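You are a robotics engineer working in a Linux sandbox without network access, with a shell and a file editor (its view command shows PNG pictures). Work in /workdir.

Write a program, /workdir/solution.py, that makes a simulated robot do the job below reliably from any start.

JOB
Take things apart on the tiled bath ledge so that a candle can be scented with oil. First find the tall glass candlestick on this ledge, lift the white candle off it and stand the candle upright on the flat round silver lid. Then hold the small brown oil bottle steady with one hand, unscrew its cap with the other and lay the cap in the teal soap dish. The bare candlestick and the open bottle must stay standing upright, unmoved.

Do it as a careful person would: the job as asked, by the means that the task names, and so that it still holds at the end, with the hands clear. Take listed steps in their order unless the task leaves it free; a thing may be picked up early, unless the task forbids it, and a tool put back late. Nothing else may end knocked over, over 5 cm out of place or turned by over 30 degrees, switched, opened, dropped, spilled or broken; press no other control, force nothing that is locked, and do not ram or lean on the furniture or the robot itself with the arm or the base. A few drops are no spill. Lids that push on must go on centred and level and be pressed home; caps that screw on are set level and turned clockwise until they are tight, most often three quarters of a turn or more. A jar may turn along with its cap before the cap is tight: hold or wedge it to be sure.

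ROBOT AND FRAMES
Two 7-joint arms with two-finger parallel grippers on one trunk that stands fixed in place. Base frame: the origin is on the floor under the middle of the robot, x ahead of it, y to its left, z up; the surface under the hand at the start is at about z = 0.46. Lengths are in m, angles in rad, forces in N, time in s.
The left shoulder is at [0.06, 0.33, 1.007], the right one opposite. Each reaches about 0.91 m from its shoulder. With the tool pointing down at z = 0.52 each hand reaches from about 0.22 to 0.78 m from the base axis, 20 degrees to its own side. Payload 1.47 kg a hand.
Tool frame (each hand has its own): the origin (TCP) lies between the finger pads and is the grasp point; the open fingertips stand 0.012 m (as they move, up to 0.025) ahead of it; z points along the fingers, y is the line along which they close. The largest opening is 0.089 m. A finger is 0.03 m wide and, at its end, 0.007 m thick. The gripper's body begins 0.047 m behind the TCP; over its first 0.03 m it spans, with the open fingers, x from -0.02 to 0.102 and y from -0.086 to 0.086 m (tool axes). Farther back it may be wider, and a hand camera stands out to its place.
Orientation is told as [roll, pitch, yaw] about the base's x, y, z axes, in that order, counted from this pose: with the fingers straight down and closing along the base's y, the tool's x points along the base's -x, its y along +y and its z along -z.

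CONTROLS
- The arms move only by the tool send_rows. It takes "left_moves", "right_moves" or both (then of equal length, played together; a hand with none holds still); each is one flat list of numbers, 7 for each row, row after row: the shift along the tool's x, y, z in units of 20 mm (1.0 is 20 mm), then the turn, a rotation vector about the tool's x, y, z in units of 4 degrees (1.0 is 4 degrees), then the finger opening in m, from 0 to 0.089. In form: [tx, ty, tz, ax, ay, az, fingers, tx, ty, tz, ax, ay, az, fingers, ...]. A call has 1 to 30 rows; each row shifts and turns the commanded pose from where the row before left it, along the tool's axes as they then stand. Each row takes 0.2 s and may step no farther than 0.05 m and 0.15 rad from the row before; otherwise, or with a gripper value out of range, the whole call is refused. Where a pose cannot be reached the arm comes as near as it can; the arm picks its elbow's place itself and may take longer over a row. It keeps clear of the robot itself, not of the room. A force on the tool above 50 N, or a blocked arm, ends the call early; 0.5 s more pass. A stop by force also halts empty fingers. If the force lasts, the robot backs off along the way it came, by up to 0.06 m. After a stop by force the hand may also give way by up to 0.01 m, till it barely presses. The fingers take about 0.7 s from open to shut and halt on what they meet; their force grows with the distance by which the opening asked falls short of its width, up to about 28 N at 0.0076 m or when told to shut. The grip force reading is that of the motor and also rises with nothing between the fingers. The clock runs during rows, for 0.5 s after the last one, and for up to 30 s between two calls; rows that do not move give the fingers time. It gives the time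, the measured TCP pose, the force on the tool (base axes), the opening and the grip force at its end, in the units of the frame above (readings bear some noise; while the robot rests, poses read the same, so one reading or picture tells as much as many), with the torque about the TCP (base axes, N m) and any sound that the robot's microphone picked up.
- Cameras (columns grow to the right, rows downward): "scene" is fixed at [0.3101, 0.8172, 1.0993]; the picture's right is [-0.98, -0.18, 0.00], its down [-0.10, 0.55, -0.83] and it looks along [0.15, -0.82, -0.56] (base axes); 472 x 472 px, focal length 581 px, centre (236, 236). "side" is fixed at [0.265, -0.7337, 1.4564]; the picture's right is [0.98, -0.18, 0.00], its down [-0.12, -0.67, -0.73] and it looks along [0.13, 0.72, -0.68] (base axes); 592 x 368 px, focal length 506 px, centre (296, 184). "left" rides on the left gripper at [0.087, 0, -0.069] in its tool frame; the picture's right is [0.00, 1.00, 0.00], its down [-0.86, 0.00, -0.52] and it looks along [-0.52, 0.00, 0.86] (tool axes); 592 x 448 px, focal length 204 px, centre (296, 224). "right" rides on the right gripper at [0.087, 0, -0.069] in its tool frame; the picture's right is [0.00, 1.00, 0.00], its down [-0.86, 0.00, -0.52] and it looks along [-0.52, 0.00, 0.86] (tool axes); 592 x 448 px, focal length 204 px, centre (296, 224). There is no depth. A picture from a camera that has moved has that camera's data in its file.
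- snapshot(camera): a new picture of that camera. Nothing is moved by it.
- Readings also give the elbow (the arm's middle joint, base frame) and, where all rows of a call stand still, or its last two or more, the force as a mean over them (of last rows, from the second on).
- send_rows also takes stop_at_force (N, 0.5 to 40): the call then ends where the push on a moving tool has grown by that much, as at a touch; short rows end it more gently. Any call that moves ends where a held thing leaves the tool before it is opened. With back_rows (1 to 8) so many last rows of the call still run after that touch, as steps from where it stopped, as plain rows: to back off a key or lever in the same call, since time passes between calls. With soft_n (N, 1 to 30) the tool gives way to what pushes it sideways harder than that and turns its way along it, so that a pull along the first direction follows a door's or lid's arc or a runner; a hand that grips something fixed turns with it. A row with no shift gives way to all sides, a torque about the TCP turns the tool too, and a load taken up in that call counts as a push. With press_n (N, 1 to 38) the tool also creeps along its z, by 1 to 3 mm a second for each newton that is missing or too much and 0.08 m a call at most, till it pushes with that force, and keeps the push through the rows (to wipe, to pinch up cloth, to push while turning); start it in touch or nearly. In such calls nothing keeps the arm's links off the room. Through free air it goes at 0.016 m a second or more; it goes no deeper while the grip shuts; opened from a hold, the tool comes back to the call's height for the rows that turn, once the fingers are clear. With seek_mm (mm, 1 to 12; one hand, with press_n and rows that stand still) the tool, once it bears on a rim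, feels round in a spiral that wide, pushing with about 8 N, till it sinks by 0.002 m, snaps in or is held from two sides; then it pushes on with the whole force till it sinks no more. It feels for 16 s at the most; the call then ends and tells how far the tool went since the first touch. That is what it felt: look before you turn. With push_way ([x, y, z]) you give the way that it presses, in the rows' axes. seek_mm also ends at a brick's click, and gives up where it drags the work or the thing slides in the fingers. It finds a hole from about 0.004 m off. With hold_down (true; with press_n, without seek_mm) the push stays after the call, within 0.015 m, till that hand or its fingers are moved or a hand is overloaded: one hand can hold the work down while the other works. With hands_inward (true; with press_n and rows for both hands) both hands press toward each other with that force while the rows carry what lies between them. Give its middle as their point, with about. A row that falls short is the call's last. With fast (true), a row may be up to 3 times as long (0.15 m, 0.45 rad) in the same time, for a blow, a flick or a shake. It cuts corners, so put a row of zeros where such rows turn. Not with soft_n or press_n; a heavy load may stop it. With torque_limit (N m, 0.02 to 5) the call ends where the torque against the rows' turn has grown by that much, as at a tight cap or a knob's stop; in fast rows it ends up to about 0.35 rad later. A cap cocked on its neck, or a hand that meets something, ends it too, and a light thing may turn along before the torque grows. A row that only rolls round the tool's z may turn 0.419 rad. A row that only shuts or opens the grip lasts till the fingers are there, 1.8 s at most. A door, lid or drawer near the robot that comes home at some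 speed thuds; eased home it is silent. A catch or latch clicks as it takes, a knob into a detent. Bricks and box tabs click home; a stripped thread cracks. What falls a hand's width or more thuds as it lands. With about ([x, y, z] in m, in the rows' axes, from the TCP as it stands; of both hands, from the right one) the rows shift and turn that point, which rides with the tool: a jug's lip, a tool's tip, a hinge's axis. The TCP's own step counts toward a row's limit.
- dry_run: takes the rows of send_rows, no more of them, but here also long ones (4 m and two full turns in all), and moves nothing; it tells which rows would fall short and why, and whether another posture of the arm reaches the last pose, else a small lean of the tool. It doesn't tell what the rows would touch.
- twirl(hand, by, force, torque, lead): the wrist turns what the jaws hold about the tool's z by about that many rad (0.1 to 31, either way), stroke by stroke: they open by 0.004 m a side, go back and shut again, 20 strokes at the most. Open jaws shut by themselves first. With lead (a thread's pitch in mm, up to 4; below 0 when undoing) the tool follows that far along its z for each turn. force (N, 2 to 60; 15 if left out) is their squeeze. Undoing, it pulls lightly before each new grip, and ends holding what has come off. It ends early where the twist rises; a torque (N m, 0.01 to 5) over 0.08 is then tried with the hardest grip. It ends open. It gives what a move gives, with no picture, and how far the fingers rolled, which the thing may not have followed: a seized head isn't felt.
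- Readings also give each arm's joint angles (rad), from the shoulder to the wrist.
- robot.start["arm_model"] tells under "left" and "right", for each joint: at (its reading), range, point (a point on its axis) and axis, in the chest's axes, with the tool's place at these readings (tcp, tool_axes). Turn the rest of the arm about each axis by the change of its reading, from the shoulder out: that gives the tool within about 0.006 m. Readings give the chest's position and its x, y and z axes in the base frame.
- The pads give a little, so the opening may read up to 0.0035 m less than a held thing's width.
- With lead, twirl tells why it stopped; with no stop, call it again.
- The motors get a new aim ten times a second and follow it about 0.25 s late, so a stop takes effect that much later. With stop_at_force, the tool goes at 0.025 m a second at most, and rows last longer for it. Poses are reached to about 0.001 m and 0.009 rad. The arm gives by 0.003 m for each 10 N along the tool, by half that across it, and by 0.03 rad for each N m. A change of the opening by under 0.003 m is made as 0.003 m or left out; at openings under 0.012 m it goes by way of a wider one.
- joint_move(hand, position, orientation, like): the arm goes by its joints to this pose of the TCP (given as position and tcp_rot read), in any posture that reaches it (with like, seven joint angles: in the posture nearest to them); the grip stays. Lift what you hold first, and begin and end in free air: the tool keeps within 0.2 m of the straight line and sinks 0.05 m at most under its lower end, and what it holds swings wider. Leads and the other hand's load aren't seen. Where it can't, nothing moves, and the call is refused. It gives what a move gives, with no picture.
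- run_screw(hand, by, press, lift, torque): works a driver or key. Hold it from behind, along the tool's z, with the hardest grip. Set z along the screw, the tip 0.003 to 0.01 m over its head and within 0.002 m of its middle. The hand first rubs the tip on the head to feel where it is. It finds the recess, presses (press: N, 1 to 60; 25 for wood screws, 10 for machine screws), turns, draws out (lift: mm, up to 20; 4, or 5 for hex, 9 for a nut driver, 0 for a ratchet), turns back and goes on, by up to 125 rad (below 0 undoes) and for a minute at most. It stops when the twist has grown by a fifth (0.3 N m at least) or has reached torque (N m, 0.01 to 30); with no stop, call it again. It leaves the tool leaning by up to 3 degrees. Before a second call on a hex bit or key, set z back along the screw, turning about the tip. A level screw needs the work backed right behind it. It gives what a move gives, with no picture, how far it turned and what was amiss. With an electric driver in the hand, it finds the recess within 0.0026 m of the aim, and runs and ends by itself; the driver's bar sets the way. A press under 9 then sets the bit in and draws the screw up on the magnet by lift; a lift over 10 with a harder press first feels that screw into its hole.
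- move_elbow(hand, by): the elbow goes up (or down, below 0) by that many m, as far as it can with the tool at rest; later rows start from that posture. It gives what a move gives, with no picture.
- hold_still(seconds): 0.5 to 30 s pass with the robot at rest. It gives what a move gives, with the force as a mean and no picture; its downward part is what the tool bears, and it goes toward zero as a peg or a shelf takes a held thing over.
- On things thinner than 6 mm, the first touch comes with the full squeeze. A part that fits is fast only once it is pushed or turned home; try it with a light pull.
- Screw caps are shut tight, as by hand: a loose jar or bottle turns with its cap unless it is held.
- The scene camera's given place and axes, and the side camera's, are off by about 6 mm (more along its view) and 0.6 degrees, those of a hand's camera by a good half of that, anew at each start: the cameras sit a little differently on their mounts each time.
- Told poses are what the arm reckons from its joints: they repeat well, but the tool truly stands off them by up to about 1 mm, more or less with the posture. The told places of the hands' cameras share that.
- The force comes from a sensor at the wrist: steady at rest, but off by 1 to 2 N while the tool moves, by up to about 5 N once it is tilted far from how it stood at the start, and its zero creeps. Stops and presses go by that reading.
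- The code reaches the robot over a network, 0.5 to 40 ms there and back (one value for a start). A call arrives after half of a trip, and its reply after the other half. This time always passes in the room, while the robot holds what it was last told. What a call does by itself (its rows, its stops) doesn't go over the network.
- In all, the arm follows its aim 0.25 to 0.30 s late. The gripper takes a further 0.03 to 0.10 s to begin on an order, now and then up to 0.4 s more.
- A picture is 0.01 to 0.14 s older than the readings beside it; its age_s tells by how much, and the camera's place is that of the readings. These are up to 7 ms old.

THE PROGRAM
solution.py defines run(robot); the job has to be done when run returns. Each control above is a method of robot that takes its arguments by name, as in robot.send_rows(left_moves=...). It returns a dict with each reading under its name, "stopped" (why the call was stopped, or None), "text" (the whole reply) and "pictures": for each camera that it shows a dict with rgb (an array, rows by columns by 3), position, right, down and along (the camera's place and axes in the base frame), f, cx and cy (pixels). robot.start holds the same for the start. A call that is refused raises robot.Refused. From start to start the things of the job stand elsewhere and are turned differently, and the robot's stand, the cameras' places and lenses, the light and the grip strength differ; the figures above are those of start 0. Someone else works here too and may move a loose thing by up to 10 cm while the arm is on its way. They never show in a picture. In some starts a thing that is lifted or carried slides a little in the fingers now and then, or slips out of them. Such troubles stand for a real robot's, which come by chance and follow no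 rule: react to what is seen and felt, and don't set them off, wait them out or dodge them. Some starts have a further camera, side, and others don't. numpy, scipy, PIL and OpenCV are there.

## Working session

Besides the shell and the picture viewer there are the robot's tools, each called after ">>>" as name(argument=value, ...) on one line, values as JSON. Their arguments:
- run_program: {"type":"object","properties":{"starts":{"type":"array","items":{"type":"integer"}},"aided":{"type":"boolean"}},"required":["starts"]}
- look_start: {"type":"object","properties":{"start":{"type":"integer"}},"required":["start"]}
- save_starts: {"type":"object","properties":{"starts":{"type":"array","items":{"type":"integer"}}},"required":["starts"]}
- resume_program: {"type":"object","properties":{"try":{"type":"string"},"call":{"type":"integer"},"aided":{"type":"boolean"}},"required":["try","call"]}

Start 0 reads:
clock: 0.0
left_position: [0.3135, 0.2346, 0.8841]
left_tcp_rot: [-0.002, -0.002, -0.002]
left_force: [0.0, 0.0, 0.0]
left_moment: [0.0, 0.0, 0.0]
left_gripper_width: 0.0887
left_finger_force: 0.1
left_joint angles: [0.733, -0.653, -0.386, 2.826, -0.284, 0.948, -2.553]
left_elbow: [-0.03, 0.438, 1.2689]
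right_position: [0.5376, -0.0359, 0.8923]
right_tcp_rot: [0.0, 0.0, 0.0]
right_force: [0.0, 0.0, 0.0]
right_moment: [0.0, 0.0, 0.0]
right_gripper_width: 0.0887
right_finger_force: 0.1
right_joint angles: [0.082, 0.424, 0.543, 1.77, -0.253, 1.016, -2.421]
right_elbow: [0.219, -0.2899, 1.255]
chest position: [-0.0002, -0.0, 1.007]
chest axes: [[1.0, 0.0, 0.0], [0.0, 1.0, 0.0], [0.0, 0.0, 1.0]]
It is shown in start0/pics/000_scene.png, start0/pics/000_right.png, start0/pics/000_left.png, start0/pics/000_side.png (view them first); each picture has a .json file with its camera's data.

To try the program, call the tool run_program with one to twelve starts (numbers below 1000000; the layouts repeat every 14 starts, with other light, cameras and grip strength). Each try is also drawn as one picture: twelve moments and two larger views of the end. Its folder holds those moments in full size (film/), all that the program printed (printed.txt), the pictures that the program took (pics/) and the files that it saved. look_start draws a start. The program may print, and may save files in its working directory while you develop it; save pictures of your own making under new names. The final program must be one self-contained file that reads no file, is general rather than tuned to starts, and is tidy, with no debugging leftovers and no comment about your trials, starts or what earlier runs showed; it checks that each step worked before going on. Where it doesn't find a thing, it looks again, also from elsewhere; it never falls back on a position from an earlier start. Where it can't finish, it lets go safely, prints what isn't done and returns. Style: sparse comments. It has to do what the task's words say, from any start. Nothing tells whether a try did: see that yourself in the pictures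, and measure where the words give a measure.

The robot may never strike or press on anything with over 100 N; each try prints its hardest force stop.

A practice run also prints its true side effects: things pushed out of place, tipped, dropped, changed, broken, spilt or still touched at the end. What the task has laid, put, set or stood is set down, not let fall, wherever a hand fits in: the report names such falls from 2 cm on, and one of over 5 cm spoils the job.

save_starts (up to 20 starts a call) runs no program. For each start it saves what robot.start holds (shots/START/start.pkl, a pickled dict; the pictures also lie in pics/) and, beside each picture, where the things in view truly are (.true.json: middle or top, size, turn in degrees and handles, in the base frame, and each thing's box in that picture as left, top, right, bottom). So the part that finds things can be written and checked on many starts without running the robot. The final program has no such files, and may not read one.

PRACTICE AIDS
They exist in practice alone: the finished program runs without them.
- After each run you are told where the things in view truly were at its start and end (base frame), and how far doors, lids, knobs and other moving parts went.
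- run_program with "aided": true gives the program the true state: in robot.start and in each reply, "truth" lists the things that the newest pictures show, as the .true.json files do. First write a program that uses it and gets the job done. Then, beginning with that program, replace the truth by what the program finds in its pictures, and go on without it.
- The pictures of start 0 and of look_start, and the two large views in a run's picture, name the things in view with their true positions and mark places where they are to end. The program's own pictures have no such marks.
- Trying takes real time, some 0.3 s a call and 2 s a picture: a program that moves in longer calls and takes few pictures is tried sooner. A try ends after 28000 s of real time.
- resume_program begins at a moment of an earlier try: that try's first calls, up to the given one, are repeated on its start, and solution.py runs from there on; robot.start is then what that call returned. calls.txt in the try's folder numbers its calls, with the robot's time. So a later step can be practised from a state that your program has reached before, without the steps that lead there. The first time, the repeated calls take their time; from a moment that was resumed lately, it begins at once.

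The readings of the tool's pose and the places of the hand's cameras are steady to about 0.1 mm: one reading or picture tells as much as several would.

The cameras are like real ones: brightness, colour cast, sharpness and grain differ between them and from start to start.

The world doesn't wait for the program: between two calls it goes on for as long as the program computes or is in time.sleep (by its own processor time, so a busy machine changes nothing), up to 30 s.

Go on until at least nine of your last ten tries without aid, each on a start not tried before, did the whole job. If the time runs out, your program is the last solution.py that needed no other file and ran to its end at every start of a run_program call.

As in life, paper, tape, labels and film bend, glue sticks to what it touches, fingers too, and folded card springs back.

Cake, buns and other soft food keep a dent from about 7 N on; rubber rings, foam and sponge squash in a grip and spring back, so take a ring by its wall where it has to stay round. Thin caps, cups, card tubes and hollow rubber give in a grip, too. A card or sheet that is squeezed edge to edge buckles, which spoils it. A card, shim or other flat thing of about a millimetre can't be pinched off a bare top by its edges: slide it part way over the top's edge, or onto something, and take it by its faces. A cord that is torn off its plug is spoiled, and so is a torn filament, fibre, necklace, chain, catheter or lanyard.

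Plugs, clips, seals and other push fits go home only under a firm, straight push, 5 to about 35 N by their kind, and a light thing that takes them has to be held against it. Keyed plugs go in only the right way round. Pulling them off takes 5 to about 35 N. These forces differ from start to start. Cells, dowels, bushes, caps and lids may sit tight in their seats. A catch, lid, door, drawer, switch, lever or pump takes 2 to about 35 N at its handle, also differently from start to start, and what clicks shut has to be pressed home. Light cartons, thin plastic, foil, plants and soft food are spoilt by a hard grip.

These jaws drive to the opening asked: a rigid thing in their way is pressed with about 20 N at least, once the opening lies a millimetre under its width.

```bash
cd /workdir; ls -laR . | head -50; for f in start0/pics/*.json; do echo $f; cat $f; echo; done; nproc; python3 -V
```

```text
.:
total 16
drwxr-xr-x  4 agent agent 4096 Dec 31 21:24 .
drwxr-xr-x 22 root  root  4096 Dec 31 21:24 ..
drwxr-xr-x  2 agent agent 4096 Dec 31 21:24 pics
drwxr-xr-x  3 agent agent 4096 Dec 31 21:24 start0

./pics:
total 8
drwxr-xr-x 2 agent agent 4096 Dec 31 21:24 .
drwxr-xr-x 4 agent agent 4096 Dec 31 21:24 ..

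./start0:
total 12
drwxr-xr-x 3 agent agent 4096 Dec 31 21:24 .
drwxr-xr-x 4 agent agent 4096 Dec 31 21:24 ..
drwxr-xr-x 2 agent agent 4096 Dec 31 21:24 pics

./start0/pics:
total 1456
drwxr-xr-x 2 agent agent   4096 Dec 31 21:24 .
drwxr-xr-x 3 agent agent   4096 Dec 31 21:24 ..
-rw-r--r-- 1 agent agent    196 Jan  1  1970 000_left.json
-rw-r--r-- 1 agent agent 386788 Jan  1  1970 000_left.png
-rw-r--r-- 1 agent agent    194 Jan  1  1970 000_right.json
-rw-r--r-- 1 agent agent 384998 Jan  1  1970 000_right.png
-rw-r--r-- 1 agent agent    199 Jan  1  1970 000_scene.json
-rw-r--r-- 1 agent agent 340200 Jan  1  1970 000_scene.png
-rw-r--r-- 1 agent agent    194 Jan  1  1970 000_side.json
-rw-r--r-- 1 agent agent 345459 Jan  1  1970 000_side.png
start0/pics/000_left.json
{"position": [0.2276, 0.2345, 0.9535], "right": [0.0005, 1.0, -0.0014], "down": [0.8541, 0.0003, 0.5201], "along": [0.5201, -0.0015, -0.8541], "f": 203.9, "cx": 296.0, "cy": 224.0, "age_s": 0.041}
start0/pics/000_right.json
{"position": [0.4507, -0.0363, 0.9626], "right": [-0.001, 1.0, -0.0001], "down": [0.855, 0.0009, 0.5187], "along": [0.5187, 0.0004, -0.855], "f": 203.9, "cx": 296.0, "cy": 224.0, "age_s": 0.039}
start0/pics/000_scene.json
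{"position": [0.3101, 0.8172, 1.0993], "right": [-0.9845, -0.1753, 0.0], "down": [-0.0982, 0.5514, -0.8285], "along": [0.1452, -0.8156, -0.5601], "f": 580.6, "cx": 236.0, "cy": 236.0, "age_s": 0.079}
start0/pics/000_side.json
{"position": [0.265, -0.7337, 1.4564], "right": [0.984, -0.178, 0.0], "down": [-0.1213, -0.6708, -0.7316], "along": [0.1302, 0.72, -0.6817], "f": 505.5, "cx": 296.0, "cy": 184.0, "age_s": 0.105}
2
Python 3.13.15
```

View /workdir/start0/pics/000_scene.png

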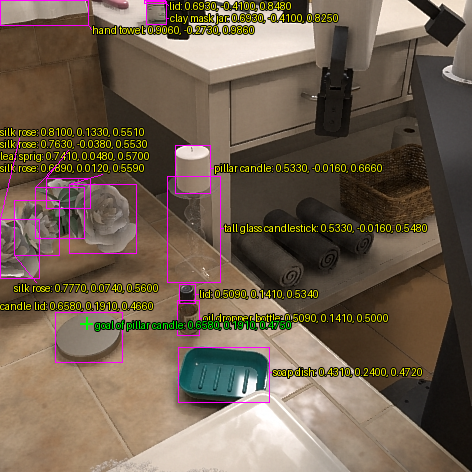

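View /workdir/start0/pics/000_right.png

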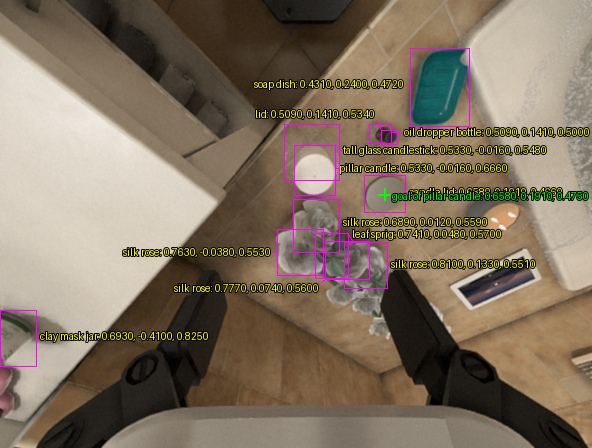

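View /workdir/start0/pics/000_left.png

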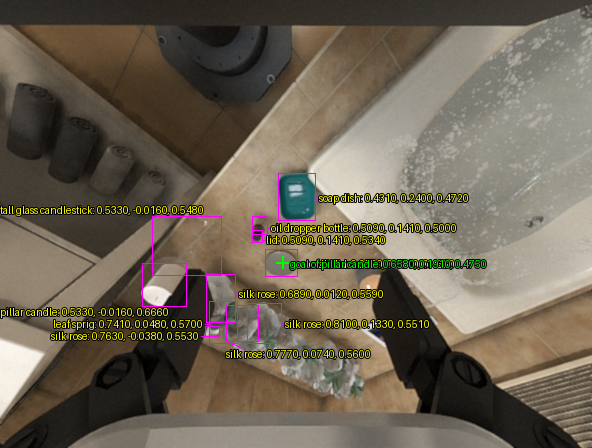

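View /workdir/start0/pics/000_side.png

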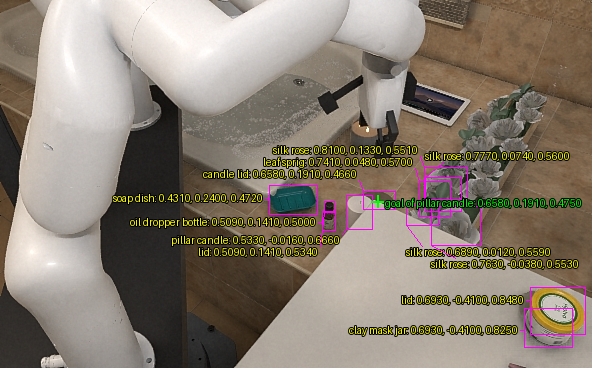

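>>> save_starts(starts=[0,1,2,3,4,5,6,7,8,9,10,11,12,13])

```text
shots/0: start.pkl, pics/000_scene.true.json, pics/000_right.true.json, pics/000_left.true.json, pics/000_side.true.json
shots/1: start.pkl, pics/000_scene.true.json, pics/000_right.true.json, pics/000_left.true.json, pics/000_side.true.json
shots/2: start.pkl, pics/000_scene.true.json, pics/000_right.true.json, pics/000_left.true.json, pics/000_side.true.json
shots/3: start.pkl, pics/000_scene.true.json, pics/000_right.true.json, pics/000_left.true.json, pics/000_side.true.json
shots/4: start.pkl, pics/000_scene.true.json, pics/000_right.true.json, pics/000_left.true.json, pics/000_side.true.json
shots/5: start.pkl, pics/000_scene.true.json, pics/000_right.true.json, pics/000_left.true.json, pics/000_side.true.json
shots/6: start.pkl, pics/000_scene.true.json, pics/000_right.true.json, pics/000_left.true.json, pics/000_side.true.json
shots/7: start.pkl, pics/000_scene.true.json, pics/000_right.true.json, pics/000_left.true.json, pics/000_side.true.json
shots/8: start.pkl, pics/000_scene.true.json, pics/000_right.true.json, pics/000_left.true.json, pics/000_side.true.json
shots/9: start.pkl, pics/000_scene.true.json, pics/000_right.true.json, pics/000_left.true.json, pics/000_side.true.json
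shots/10: start.pkl, pics/000_scene.true.json, pics/000_right.true.json, pics/000_left.true.json, pics/000_side.true.json
shots/11: start.pkl, pics/000_scene.true.json, pics/000_right.true.json, pics/000_left.true.json, pics/000_side.true.json
shots/12: start.pkl, pics/000_scene.true.json, pics/000_right.true.json, pics/000_left.true.json, pics/000_side.true.json
shots/13: start.pkl, pics/000_scene.true.json, pics/000_right.true.json, pics/000_left.true.json, pics/000_side.true.json
```

```bash
cd /workdir; ls -R shots/0 shots/1; cat shots/0/pics/000_scene.true.json; echo; python3 -c "
import pickle,pprint
s=pickle.load(open('shots/0/start.pkl','rb'))
for k,v in s.items():
    if k=='pictures':
        for c,p in v.items(): print(c,{kk:(vv if kk!='rgb' else vv.shape) for kk,vv in p.items()})
    else: print(k); pprint.pprint(v,width=200)
"
```

```text
shots/0:
pics
start.pkl

shots/0/pics:
000_left.json
000_left.png
000_left.true.json
000_right.json
000_right.png
000_right.true.json
000_scene.json
000_scene.png
000_scene.true.json
000_side.json
000_side.png
000_side.true.json

shots/1:
pics
start.pkl

shots/1/pics:
000_left.json
000_left.png
000_left.true.json
000_right.json
000_right.png
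000_right.true.json
000_scene.json
000_scene.png
000_scene.true.json
000_side.json
000_side.png
000_side.true.json
{"time_s": 0.0, "things": [{"name": "pillar candle", "centre": [0.533, -0.016, 0.666], "size": [0.055, 0.055, 0.062], "yaw": 20.0, "tilt": 0, "foot_top_z": [0.635, 0.697], "box": [175, 145, 210, 193]}, {"name": "candle lid", "centre": [0.658, 0.191, 0.466], "size": [0.1, 0.1, 0.012], "yaw": -45.0, "tilt": 0, "foot_top_z": [0.46, 0.472], "box": [55, 312, 122, 362]}, {"name": "oil dropper bottle", "centre": [0.509, 0.141, 0.5], "size": [0.032, 0.032, 0.08], "yaw": -45.0, "tilt": 0, "foot_top_z": [0.46, 0.54], "box": [177, 300, 199, 335]}, {"name": "soap on dish", "top": [0.431, 0.24, 0.47], "size": [0.091, 0.056], "yaw": -177.0}, {"name": "tall glass candlestick", "centre": [0.533, -0.016, 0.548], "size": [0.086, 0.086, 0.175], "yaw": 20.0, "tilt": 0, "foot_top_z": [0.46, 0.635], "box": [167, 176, 220, 282]}, {"name": "silk rose", "centre": [0.689, 0.012, 0.559], "size": [0.083, 0.116, 0.132], "yaw": -45.0, "tilt": 0, "foot_top_z": [0.493, 0.624], "box": [69, 184, 136, 253]}, {"name": "leaf sprig", "centre": [0.741, 0.048, 0.57], "size": [0.065, 0.072, 0.154], "yaw": -45.0, "tilt": 0, "foot_top_z": [0.493, 0.647], "box": [35, 187, 84, 238]}, {"name": "silk rose", "centre": [0.763, -0.038, 0.553], "size": [0.109, 0.113, 0.12], "yaw": -45.0, "tilt": 0, "foot_top_z": [0.493, 0.613], "box": [46, 178, 90, 208]}, {"name": "lid", "centre": [0.509, 0.141, 0.534], "size": [0.024, 0.024, 0.018], "yaw": -45.0, "tilt": 0, "foot_top_z": [0.525, 0.543], "box": [179, 284, 195, 303]}, {"name": "silk rose", "centre": [0.777, 0.074, 0.56], "size": [0.092, 0.06, 0.135], "yaw": -45.0, "tilt": 0, "foot_top_z": [0.493, 0.628], "box": [14, 200, 59, 255]}, {"name": "lid", "centre": [0.693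, -0.41, 0.848], "size": [0.072, 0.072, 0.01], "yaw": -125.0, "tilt": 0, "foot_top_z": [0.843, 0.853], "box": [144, 0, 165, 3]}, {"name": "clay mask jar", "centre": [0.693, -0.41, 0.825], "size": [0.064, 0.064, 0.049], "yaw": -125.0, "tilt": 0, "foot_top_z": [0.8, 0.849], "box": [146, 1, 166, 24]}, {"name": "soap dish", "centre": [0.431, 0.24, 0.472], "size": [0.125, 0.09, 0.024], "yaw": -177.0, "tilt": 0, "foot_top_z": [0.46, 0.484], "box": [178, 347, 269, 402]}, {"name": "hand towel", "centre": [0.906, -0.273, 0.986], "corners": [[0.99, -0.212, 0.836], [0.968, -0.186, 0.989], [0.818, -0.327, 0.831], [0.848, -0.36, 1.087]], "top_z": 1.149, "own_corners": [[0.968, -0.194, 0.828], [0.818, -0.327, 0.831], [0.848, -0.354, 0.829], [0.99, -0.212, 0.836]], "lies_open": 0.09, "box": [0, 0, 88, 25]}, {"name": "silk rose", "centre": [0.81, 0.133, 0.551], "size": [0.107, 0.085, 0.117], "yaw": -45.0, "tilt": 0, "foot_top_z": [0.493, 0.61], "box": [0, 219, 39, 278]}]}
stopped
None
text
('clock: 0.0\n'
 'left_position: [0.3135, 0.2346, 0.8841]\n'
 'left_tcp_rot: [-0.002, -0.002, -0.002]\n'
 'left_force: [0.0, 0.0, 0.0]\n'
 'left_moment: [0.0, 0.0, 0.0]\n'
 'left_gripper_width: 0.0887\n'
 'left_finger_force: 0.1\n'
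 'left_joint angles: [0.733, -0.653, -0.386, 2.826, -0.284, 0.948, -2.553]\n'
 'left_elbow: [-0.03, 0.438, 1.2689]\n'
 'right_position: [0.5376, -0.0359, 0.8923]\n'
 'right_tcp_rot: [0.0, 0.0, 0.0]\n'
 'right_force: [0.0, 0.0, 0.0]\n'
 'right_moment: [0.0, 0.0, 0.0]\n'
 'right_gripper_width: 0.0887\n'
 'right_finger_force: 0.1\n'
 'right_joint angles: [0.082, 0.424, 0.543, 1.77, -0.253, 1.016, -2.421]\n'
 'right_elbow: [0.219, -0.2899, 1.255]\n'
 'chest position: [-0.0002, -0.0, 1.007]\n'
 'chest axes: [[1.0, 0.0, 0.0], [0.0, 1.0, 0.0], [0.0, 0.0, 1.0]]')
clock
0.0
left_position
[0.3135, 0.2346, 0.8841]
left_tcp_rot
[-0.002, -0.002, -0.002]
left_force
[0.0, 0.0, 0.0]
left_moment
[0.0, 0.0, 0.0]
left_gripper_width
0.0887
left_finger_force
0.1
left_joint angles
[0.733, -0.653, -0.386, 2.826, -0.284, 0.948, -2.553]
left_elbow
[-0.03, 0.438, 1.2689]
right_position
[0.5376, -0.0359, 0.8923]
right_tcp_rot
[0.0, 0.0, 0.0]
right_force
[0.0, 0.0, 0.0]
right_moment
[0.0, 0.0, 0.0]
right_gripper_width
0.0887
right_finger_force
0.1
right_joint angles
[0.082, 0.424, 0.543, 1.77, -0.253, 1.016, -2.421]
right_elbow
[0.219, -0.2899, 1.255]
chest position
[-0.0002, -0.0, 1.007]
chest axes
[[1.0, 0.0, 0.0], [0.0, 1.0, 0.0], [0.0, 0.0, 1.0]]
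scene {'position': array([0.3101, 0.8172, 1.0993]), 'right': array([-0.9845, -0.1753,  0.    ]), 'down': array([-0.0982,  0.5514, -0.8285]), 'along': array([ 0.1452, -0.8156, -0.5601]), 'f': 580.6, 'cx': 236.0, 'cy': 236.0, 'age_s': 0.079, 'rgb': (472, 472, 3)}
right {'position': array([ 0.4507, -0.0363,  0.9626]), 'right': array([-1.e-03,  1.e+00, -1.e-04]), 'down': array([0.855 , 0.0009, 0.5187]), 'along': array([ 5.187e-01,  4.000e-04, -8.550e-01]), 'f': 203.9, 'cx': 296.0, 'cy': 224.0, 'age_s': 0.039, 'rgb': (448, 592, 3)}
left {'position': array([0.2276, 0.2345, 0.9535]), 'right': array([ 5.0e-04,  1.0e+00, -1.4e-03]), 'down': array([8.541e-01, 3.000e-04, 5.201e-01]), 'along': array([ 0.5201, -0.0015, -0.8541]), 'f': 203.9, 'cx': 296.0, 'cy': 224.0, 'age_s': 0.041, 'rgb': (448, 592, 3)}
side {'position': array([ 0.265 , -0.7337,  1.4564]), 'right': array([ 0.984, -0.178,  0.   ]), 'down': array([-0.1213, -0.6708, -0.7316]), 'along': array([ 0.1302,  0.72  , -0.6817]), 'f': 505.5, 'cx': 296.0, 'cy': 184.0, 'age_s': 0.105, 'rgb': (368, 592, 3)}
arm_model
{'left': {'at': [0.73269, -0.6524, -0.38607, 2.82621, -0.28519, 0.94824, -2.55394],
          'axis': [[0.0, 0.0, -1.0], [0.6688, 0.7434, 0.0], [0.4513, -0.406, -0.7946], [0.3972, 0.8888, -0.2286], [-0.677, 0.4519, 0.5809], [0.5555, 0.8315, 0.0005], [-0.0025, 0.0011, 1.0]],
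          'point': [[0.06, 0.33, 0.0], [0.06, 0.33, 0.0], [-0.0722, 0.449, 0.2328], [-0.0303, 0.4378, 0.2624], [0.2496, 0.2771, 0.1239], [0.2496, 0.2771, 0.1239], [0.313, 0.2348, 0.0271]],
          'range': [[-3.05433, 3.05433], [-2.02458, 2.05949], [-3.05433, 3.05433], [-0.05236, 3.15905], [-3.05433, 3.05433], [-1.65806, 3.10669], [-3.05433, 3.05433]],
          'slides': [False, False, False, False, False, False, False],
          'tcp': [0.3134, 0.2347, -0.1227],
          'tool_axes': [[-1.0, 0.0014, -0.0025], [0.0014, 1.0, -0.0011], [0.0025, -0.0011, -1.0]]},
 'right': {'at': [0.08133, 0.42446, 0.54367, 1.76994, -0.25342, 1.01631, -2.42164],
           'axis': [[0.0, 0.0, 1.0], [-0.0812, 0.9967, 0.0], [0.4105, 0.0335, 0.9112], [-0.5393, 0.8147, 0.213], [0.6395, 0.5608, -0.5259], [-0.6594, 0.7518, -0.0003], [0.0008, 0.0004, -1.0]],
           'point': [[0.06, -0.33, 0.0], [0.06, -0.33, 0.0], [0.1803, -0.3202, 0.267], [0.2189, -0.2898, 0.2485], [0.4804, -0.0863, 0.1322], [0.4804, -0.0863, 0.1322], [0.5376, -0.0362, 0.0353]],
           'range': [[-3.05433, 3.05433], [-2.02458, 2.05949], [-3.05433, 3.05433], [-0.05236, 3.15905], [-3.05433, 3.05433], [-1.65806, 3.10669], [-3.05433, 3.05433]],
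           'slides': [False, False, False, False, False, False, False],
           'tcp': [0.5377, -0.0361, -0.1145],
           'tool_axes': [[-1.0, -0.0001, -0.0008], [-0.0001, 1.0, 0.0004], [0.0008, 0.0004, -1.0]]}}
```

```bash
cd /workdir; cat > truth_tab.py <<'E'
import json,glob,pickle,sys,numpy as np
def truth(s):
    T={}
    for f in glob.glob(f'shots/{s}/pics/*.true.json'):
        for t in json.load(open(f))['things']:
            c=t.get('centre',t.get('top'))
            T[(t['name'],tuple(c))]=t
    return list(T.values())
if __name__=='__main__':
  for s in map(int,sys.argv[1:]):
    st=pickle.load(open(f'shots/{s}/start.pkl','rb'))
    print('==',s,list(st['pictures']),st['left_position'],st['left_tcp_rot'],st['right_position'],st['right_tcp_rot'],st['chest position'], st['pictures']['scene']['position'],st['pictures']['scene']['rgb'].shape,st['pictures']['left']['rgb'].shape,st['pictures']['left']['f'])
    for t in sorted(truth(s),key=lambda t:t['name']):
        if t['name'] in('pillar candle','candle lid','oil dropper bottle','tall glass candlestick','soap dish','lid'):
            print('   ',t['name'],t['centre'],t['size'],t['yaw'],t['foot_top_z'])
    print('    others',sorted(set(t['name'] for t in truth(s))))
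E
python3 truth_tab.py $(seq 0 13)
python3 -c "
from PIL import Image
for cam in ['scene','right','left']:
    ims=[Image.open(f'shots/{s}/pics/000_{cam}.png') for s in range(14)]
    w,h=472,(472 if cam=='scene' else 357)
    M=Image.new('RGB',(w*4,h*4))
    for i,im in enumerate(ims): M.paste(im.resize((w,h)),((i%4)*w,(i//4)*h))
    M.save(f'm_{cam}.png')
"
```

```text
== 0 ['scene', 'right', 'left', 'side'] [0.3135, 0.2346, 0.8841] [-0.002, -0.002, -0.002] [0.5376, -0.0359, 0.8923] [0.0, 0.0, 0.0] [-0.0002, -0.0, 1.007] [0.3101 0.8172 1.0993] (472, 472, 3) (448, 592, 3) 203.9
    candle lid [0.658, 0.191, 0.466] [0.1, 0.1, 0.012] -45.0 [0.46, 0.472]
    lid [0.509, 0.141, 0.534] [0.024, 0.024, 0.018] -45.0 [0.525, 0.543]
    lid [0.693, -0.41, 0.848] [0.072, 0.072, 0.01] -125.0 [0.843, 0.853]
    oil dropper bottle [0.509, 0.141, 0.5] [0.032, 0.032, 0.08] -45.0 [0.46, 0.54]
    pillar candle [0.533, -0.016, 0.666] [0.055, 0.055, 0.062] 20.0 [0.635, 0.697]
    soap dish [0.431, 0.24, 0.472] [0.125, 0.09, 0.024] -177.0 [0.46, 0.484]
    tall glass candlestick [0.533, -0.016, 0.548] [0.086, 0.086, 0.175] 20.0 [0.46, 0.635]
    others ['candle lid', 'clay mask jar', 'hand towel', 'leaf sprig', 'lid', 'oil dropper bottle', 'pillar candle', 'silk rose', 'soap dish', 'soap on dish', 'tall glass candlestick']
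== 1 ['scene', 'right', 'left', 'side'] [0.3588, 0.2924, 0.8182] [0.0, 0.0, 0.002] [0.5266, -0.0869, 0.9021] [0.0, 0.0, 0.0] [-0.0, 0.0001, 1.0071] [0.5007 0.7602 1.2582] (472, 472, 3) (448, 592, 3) 203.9
    candle lid [0.693, 0.156, 0.466] [0.1, 0.1, 0.012] -45.0 [0.46, 0.472]
    lid [0.544, 0.106, 0.534] [0.024, 0.024, 0.018] -45.0 [0.525, 0.543]
    lid [0.728, -0.445, 0.848] [0.072, 0.072, 0.01] -125.0 [0.843, 0.853]
    oil dropper bottle [0.544, 0.106, 0.5] [0.032, 0.032, 0.08] -45.0 [0.46, 0.54]
    pillar candle [0.604, -0.116, 0.666] [0.055, 0.055, 0.062] -149.0 [0.635, 0.697]
    tall glass candlestick [0.604, -0.116, 0.548] [0.086, 0.086, 0.175] -149.0 [0.46, 0.635]
    others ['candle lid', 'clay mask jar', 'leaf sprig', 'lid', 'oil dropper bottle', 'pillar candle', 'silk rose', 'soap on dish', 'tall glass candlestick']
== 2 ['scene', 'right', 'left', 'side'] [0.327, 0.2152, 0.8404] [0.0, 0.0, 0.002] [0.5944, -0.1347, 0.8696] [0.002, 0.0, 0.0] [-0.0, 0.0, 1.0069] [ 0.4297 -0.4303  1.3184] (472, 472, 3) (448, 592, 3) 203.9
    candle lid [0.693, 0.156, 0.466] [0.1, 0.1, 0.012] -45.0 [0.46, 0.472]
    lid [0.728, -0.445, 0.848] [0.072, 0.072, 0.01] -125.0 [0.843, 0.853]
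    lid [0.544, 0.106, 0.534] [0.024, 0.024, 0.018] -45.0 [0.525, 0.543]
    oil dropper bottle [0.544, 0.106, 0.5] [0.032, 0.032, 0.08] -45.0 [0.46, 0.54]
    pillar candle [0.648, -0.153, 0.666] [0.055, 0.055, 0.062] 89.0 [0.635, 0.697]
    soap dish [0.571, 0.255, 0.472] [0.125, 0.09, 0.024] -146.0 [0.46, 0.484]
    tall glass candlestick [0.648, -0.153, 0.548] [0.086, 0.086, 0.175] 89.0 [0.46, 0.635]
    others ['candle lid', 'clay mask jar', 'first table drawer', 'hand towel', 'leaf sprig', 'lid', 'oil dropper bottle', 'pillar candle', 'silk rose', 'soap dish', 'soap on dish', 'tall glass candlestick']
== 3 ['scene', 'right', 'left', 'side'] [0.3795, 0.2656, 0.8433] [0.0, -0.002, 0.0] [0.5366, -0.0733, 0.8833] [0.0, 0.0, 0.0] [0.0, -0.0002, 1.0068] [ 0.1626 -0.4462  1.1898] (472, 472, 3) (448, 592, 3) 203.9
    candle lid [0.693, 0.156, 0.466] [0.1, 0.1, 0.012] -45.0 [0.46, 0.472]
    lid [0.544, 0.106, 0.534] [0.024, 0.024, 0.018] -45.0 [0.525, 0.543]
    lid [0.728, -0.445, 0.848] [0.072, 0.072, 0.01] -125.0 [0.843, 0.853]
    oil dropper bottle [0.544, 0.106, 0.5] [0.032, 0.032, 0.08] -45.0 [0.46, 0.54]
    pillar candle [0.518, -0.035, 0.666] [0.055, 0.055, 0.062] -147.0 [0.635, 0.697]
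    tall glass candlestick [0.518, -0.035, 0.548] [0.086, 0.086, 0.175] -146.0 [0.46, 0.635]
    others ['candle lid', 'clay mask jar', 'leaf sprig', 'lid', 'oil dropper bottle', 'pillar candle', 'silk rose', 'soap on dish', 'tall glass candlestick']
== 4 ['scene', 'right', 'left', 'side'] [0.5721, 0.2987, 0.905] [0.0, 0.0, 0.0] [0.6199, -0.2058, 0.8931] [0.0, 0.001, 0.002] [-0.0001, 0.0001, 1.0069] [0.1001 0.9237 1.2702] (472, 472, 3) (448, 592, 3) 203.9
    candle lid [0.693, 0.156, 0.466] [0.1, 0.1, 0.012] -45.0 [0.46, 0.472]
    lid [0.728, -0.445, 0.848] [0.072, 0.072, 0.01] -125.0 [0.843, 0.853]
    lid [0.544, 0.106, 0.534] [0.024, 0.024, 0.018] -45.0 [0.525, 0.543]
    oil dropper bottle [0.544, 0.106, 0.5] [0.032, 0.032, 0.08] -45.0 [0.46, 0.54]
    pillar candle [0.661, -0.155, 0.666] [0.055, 0.055, 0.062] -175.0 [0.635, 0.697]
    tall glass candlestick [0.661, -0.155, 0.548] [0.086, 0.086, 0.175] -175.0 [0.46, 0.635]
    others ['candle lid', 'clay mask jar', 'first table drawer', 'hand towel', 'leaf sprig', 'lid', 'makeup brush', 'oil dropper bottle', 'pillar candle', 'silk rose', 'soap on dish', 'stylus', 'tall glass candlestick']
== 5 ['scene', 'right', 'left', 'side'] [0.3379, 0.1979, 0.8867] [0.0, -0.002, 0.0] [0.6082, -0.1559, 0.8486] [0.0, 0.0, 0.002] [-0.0002, 0.0001, 1.007] [-0.0255  0.0105  1.493 ] (472, 472, 3) (448, 592, 3) 203.9
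    candle lid [0.693, 0.156, 0.466] [0.1, 0.1, 0.012] -45.0 [0.46, 0.472]
    lid [0.728, -0.445, 0.848] [0.072, 0.072, 0.01] -125.0 [0.843, 0.853]
    lid [0.544, 0.106, 0.534] [0.024, 0.024, 0.018] -45.0 [0.525, 0.543]
    oil dropper bottle [0.544, 0.106, 0.5] [0.032, 0.032, 0.08] -45.0 [0.46, 0.54]
    pillar candle [0.619, 0.048, 0.666] [0.055, 0.055, 0.062] -173.0 [0.635, 0.697]
    tall glass candlestick [0.619, 0.048, 0.548] [0.086, 0.086, 0.175] -173.0 [0.46, 0.635]
    others ['candle lid', 'clay mask jar', 'first table drawer', 'hand towel', 'leaf sprig', 'lid', 'makeup brush', 'oil dropper bottle', 'pillar candle', 'silk rose', 'soap on dish', 'stylus', 'tall glass candlestick']
== 6 ['scene', 'right', 'left', 'side'] [0.5714, 0.2901, 0.878] [0.002, 0.002, -0.002] [0.5677, -0.6912, 0.8581] [0.0, 0.0, 0.0] [-0.0001, -0.0, 1.0069] [-0.0153 -0.0071  1.5075] (472, 472, 3) (448, 592, 3) 203.9
    candle lid [0.728, 0.12, 0.466] [0.1, 0.1, 0.012] -45.0 [0.46, 0.472]
    lid [0.764, -0.481, 0.848] [0.072, 0.072, 0.01] -125.0 [0.843, 0.853]
    lid [0.58, 0.071, 0.534] [0.024, 0.024, 0.018] -45.0 [0.525, 0.543]
    oil dropper bottle [0.58, 0.071, 0.5] [0.032, 0.032, 0.08] -45.0 [0.46, 0.54]
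    pillar candle [0.69, -0.198, 0.666] [0.055, 0.055, 0.062] 74.0 [0.635, 0.697]
    tall glass candlestick [0.69, -0.198, 0.548] [0.086, 0.086, 0.175] 74.0 [0.46, 0.635]
    others ['candle lid', 'candle lighter', 'candle snuffer', 'charging stand', 'clay mask jar', 'first table drawer', 'hairbrush', 'lid', 'makeup brush', 'oil dropper bottle', 'pillar candle', 'soap on dish', 'stylus', 'tablet', 'tall glass candlestick']
== 7 ['scene', 'right', 'left', 'side'] [0.3516, 0.3009, 0.8216] [0.0, -0.002, -0.002] [0.4902, -0.1281, 0.874] [0.0, 0.0, 0.002] [-0.0001, -0.0003, 1.0071] [ 0.9378 -0.1936  1.3539] (472, 472, 3) (448, 592, 3) 203.9
    candle lid [0.693, 0.156, 0.466] [0.1, 0.1, 0.012] -45.0 [0.46, 0.472]
    lid [0.544, 0.106, 0.534] [0.024, 0.024, 0.018] -45.0 [0.525, 0.543]
    lid [0.728, -0.445, 0.848] [0.072, 0.072, 0.01] -125.0 [0.843, 0.853]
    oil dropper bottle [0.544, 0.106, 0.5] [0.032, 0.032, 0.08] -45.0 [0.46, 0.54]
    pillar candle [0.597, -0.068, 0.666] [0.055, 0.055, 0.062] -56.0 [0.635, 0.697]
    tall glass candlestick [0.597, -0.068, 0.548] [0.086, 0.086, 0.175] -56.0 [0.46, 0.635]
    others ['candle lid', 'clay mask jar', 'first table drawer', 'leaf sprig', 'lid', 'oil dropper bottle', 'pillar candle', 'silk rose', 'soap on dish', 'tall glass candlestick']
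== 8 ['scene', 'right', 'left', 'side'] [0.5154, 0.3865, 0.9124] [0.0, 0.0, 0.002] [0.6137, -0.616, 0.854] [0.0, 0.0, 0.0] [-0.0001, -0.0001, 1.0071] [1.0839 0.2103 1.5195] (472, 472, 3) (448, 592, 3) 203.9
    candle lid [0.693, 0.227, 0.466] [0.1, 0.1, 0.012] -45.0 [0.46, 0.472]
    lid [0.728, -0.374, 0.848] [0.072, 0.072, 0.01] -125.0 [0.843, 0.853]
    lid [0.544, 0.177, 0.534] [0.024, 0.024, 0.018] -45.0 [0.525, 0.543]
    oil dropper bottle [0.544, 0.177, 0.5] [0.032, 0.032, 0.08] -45.0 [0.46, 0.54]
    pillar candle [0.702, -0.041, 0.666] [0.055, 0.055, 0.062] -45.0 [0.635, 0.697]
    tall glass candlestick [0.702, -0.041, 0.548] [0.086, 0.086, 0.175] -45.0 [0.46, 0.635]
    others ['candle lid', 'candle lighter', 'candle snuffer', 'charging stand', 'clay mask jar', 'hairbrush', 'lid', 'makeup brush', 'oil dropper bottle', 'pillar candle', 'soap on dish', 'stylus', 'tablet', 'tall glass candlestick']
== 9 ['scene', 'right', 'left', 'side'] [0.3558, 0.2959, 0.8829] [0.005, -0.005, 0.0] [0.6059, -0.1398, 0.8968] [0.0, 0.0, 0.0] [0.0002, -0.0, 1.007] [0.618  0.761  1.1347] (472, 472, 3) (448, 592, 3) 203.9
    candle lid [0.728, 0.191, 0.466] [0.1, 0.1, 0.012] -45.0 [0.46, 0.472]
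    lid [0.764, -0.41, 0.848] [0.072, 0.072, 0.01] -125.0 [0.843, 0.853]
    lid [0.58, 0.142, 0.534] [0.024, 0.024, 0.018] -45.0 [0.525, 0.543]
    oil dropper bottle [0.58, 0.142, 0.5] [0.032, 0.032, 0.08] -45.0 [0.46, 0.54]
    pillar candle [0.737, -0.076, 0.666] [0.055, 0.055, 0.062] -45.0 [0.635, 0.697]
    soap dish [0.505, 0.231, 0.472] [0.125, 0.09, 0.024] -27.0 [0.46, 0.484]
    tall glass candlestick [0.737, -0.076, 0.548] [0.086, 0.086, 0.175] -45.0 [0.46, 0.635]
    others ['candle lid', 'clay mask jar', 'first table drawer', 'leaf sprig', 'lid', 'makeup brush', 'oil dropper bottle', 'pillar candle', 'silk rose', 'soap dish', 'soap on dish', 'stylus', 'tall glass candlestick']
== 10 ['scene', 'right', 'left', 'side'] [0.3678, 0.281, 0.8334] [0.0, 0.0, 0.002] [0.5329, -0.0711, 0.8829] [0.0, 0.0, 0.0] [0.0, -0.0001, 1.007] [ 0.167  -0.5098  1.1045] (472, 472, 3) (448, 592, 3) 203.9
    candle lid [0.658, 0.191, 0.466] [0.1, 0.1, 0.012] -45.0 [0.46, 0.472]
    lid [0.509, 0.142, 0.534] [0.024, 0.024, 0.018] -45.0 [0.525, 0.543]
    lid [0.693, -0.41, 0.848] [0.072, 0.072, 0.01] -125.0 [0.843, 0.853]
    oil dropper bottle [0.509, 0.142, 0.5] [0.032, 0.032, 0.08] -45.0 [0.46, 0.54]
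    pillar candle [0.515, -0.029, 0.666] [0.055, 0.055, 0.062] -70.0 [0.635, 0.697]
    tall glass candlestick [0.515, -0.029, 0.548] [0.086, 0.086, 0.175] -70.0 [0.46, 0.635]
    others ['candle lid', 'clay mask jar', 'first table drawer', 'leaf sprig', 'lid', 'oil dropper bottle', 'pillar candle', 'silk rose', 'soap on dish', 'tall glass candlestick']
== 11 ['scene', 'right', 'left', 'side'] [0.3973, 0.2951, 0.8745] [0.002, -0.002, 0.0] [0.5611, -0.1373, 0.8194] [0.0, -0.001, 0.002] [-0.0001, -0.0001, 1.0072] [0.7227 0.7937 1.1886] (472, 472, 3) (448, 592, 3) 203.9
    candle lid [0.728, 0.12, 0.466] [0.1, 0.1, 0.012] -45.0 [0.46, 0.472]
    lid [0.58, 0.071, 0.534] [0.024, 0.024, 0.018] -45.0 [0.525, 0.543]
    lid [0.764, -0.481, 0.848] [0.072, 0.072, 0.01] -125.0 [0.843, 0.853]
    oil dropper bottle [0.58, 0.071, 0.5] [0.032, 0.032, 0.08] -45.0 [0.46, 0.54]
    pillar candle [0.555, -0.054, 0.666] [0.055, 0.055, 0.062] -65.0 [0.635, 0.697]
    tall glass candlestick [0.555, -0.054, 0.548] [0.086, 0.086, 0.175] -65.0 [0.46, 0.635]
    others ['candle lid', 'clay mask jar', 'first table drawer', 'leaf sprig', 'lid', 'oil dropper bottle', 'pillar candle', 'silk rose', 'soap on dish', 'tall glass candlestick']
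== 12 ['scene', 'right', 'left', 'side'] [0.5754, 0.2822, 0.87] [0.0, 0.0, 0.0] [0.573, -0.6837, 0.8979] [0.0, -0.002, -0.002] [-0.0, 0.0, 1.007] [0.0903 0.2516 1.536 ] (472, 472, 3) (448, 592, 3) 203.9
    candle lid [0.764, 0.156, 0.466] [0.1, 0.1, 0.012] -45.0 [0.46, 0.472]
    lid [0.799, -0.445, 0.848] [0.072, 0.072, 0.01] -125.0 [0.843, 0.853]
    lid [0.615, 0.106, 0.534] [0.024, 0.024, 0.018] -45.0 [0.525, 0.543]
    oil dropper bottle [0.615, 0.106, 0.5] [0.032, 0.032, 0.08] -45.0 [0.46, 0.54]
    pillar candle [0.701, -0.133, 0.666] [0.055, 0.055, 0.062] 15.0 [0.635, 0.697]
    pillar candle [0.707, -1.018, 0.845] [0.055, 0.055, 0.09] -45.0 [0.8, 0.89]
    soap dish [0.6, 0.252, 0.472] [0.125, 0.09, 0.024] -59.0 [0.46, 0.484]
    tall glass candlestick [0.701, -0.133, 0.548] [0.086, 0.086, 0.175] 15.0 [0.46, 0.635]
    others ['candle lid', 'charging stand', 'clay mask jar', 'first table drawer', 'lid', 'makeup brush', 'oil dropper bottle', 'pillar candle', 'second table drawer', 'soap dish', 'soap on dish', 'stylus', 'tablet', 'tall glass candlestick']
== 13 ['scene', 'right', 'left', 'side'] [0.5459, 0.3554, 0.8891] [-0.002, -0.002, 0.002] [0.5851, -0.114, 0.8504] [0.0, -0.002, 0.0] [-0.0, -0.0, 1.0069] [1.0415 0.2289 1.2365] (472, 472, 3) (448, 592, 3) 203.9
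    candle lid [0.658, 0.191, 0.466] [0.1, 0.1, 0.012] -45.0 [0.46, 0.472]
    lid [0.693, -0.41, 0.848] [0.072, 0.072, 0.01] -125.0 [0.843, 0.853]
    lid [0.509, 0.142, 0.534] [0.024, 0.024, 0.018] -45.0 [0.525, 0.543]
    oil dropper bottle [0.509, 0.142, 0.5] [0.032, 0.032, 0.08] -45.0 [0.46, 0.54]
    pillar candle [0.515, -0.008, 0.666] [0.055, 0.055, 0.062] -30.0 [0.635, 0.697]
    soap dish [0.522, 0.27, 0.472] [0.125, 0.09, 0.024] 167.0 [0.46, 0.484]
    tall glass candlestick [0.515, -0.008, 0.548] [0.086, 0.086, 0.175] -30.0 [0.46, 0.635]
    others ['candle lid', 'clay mask jar', 'hand towel', 'leaf sprig', 'lid', 'oil dropper bottle', 'pillar candle', 'silk rose', 'soap dish', 'soap on dish', 'tall glass candlestick']
```

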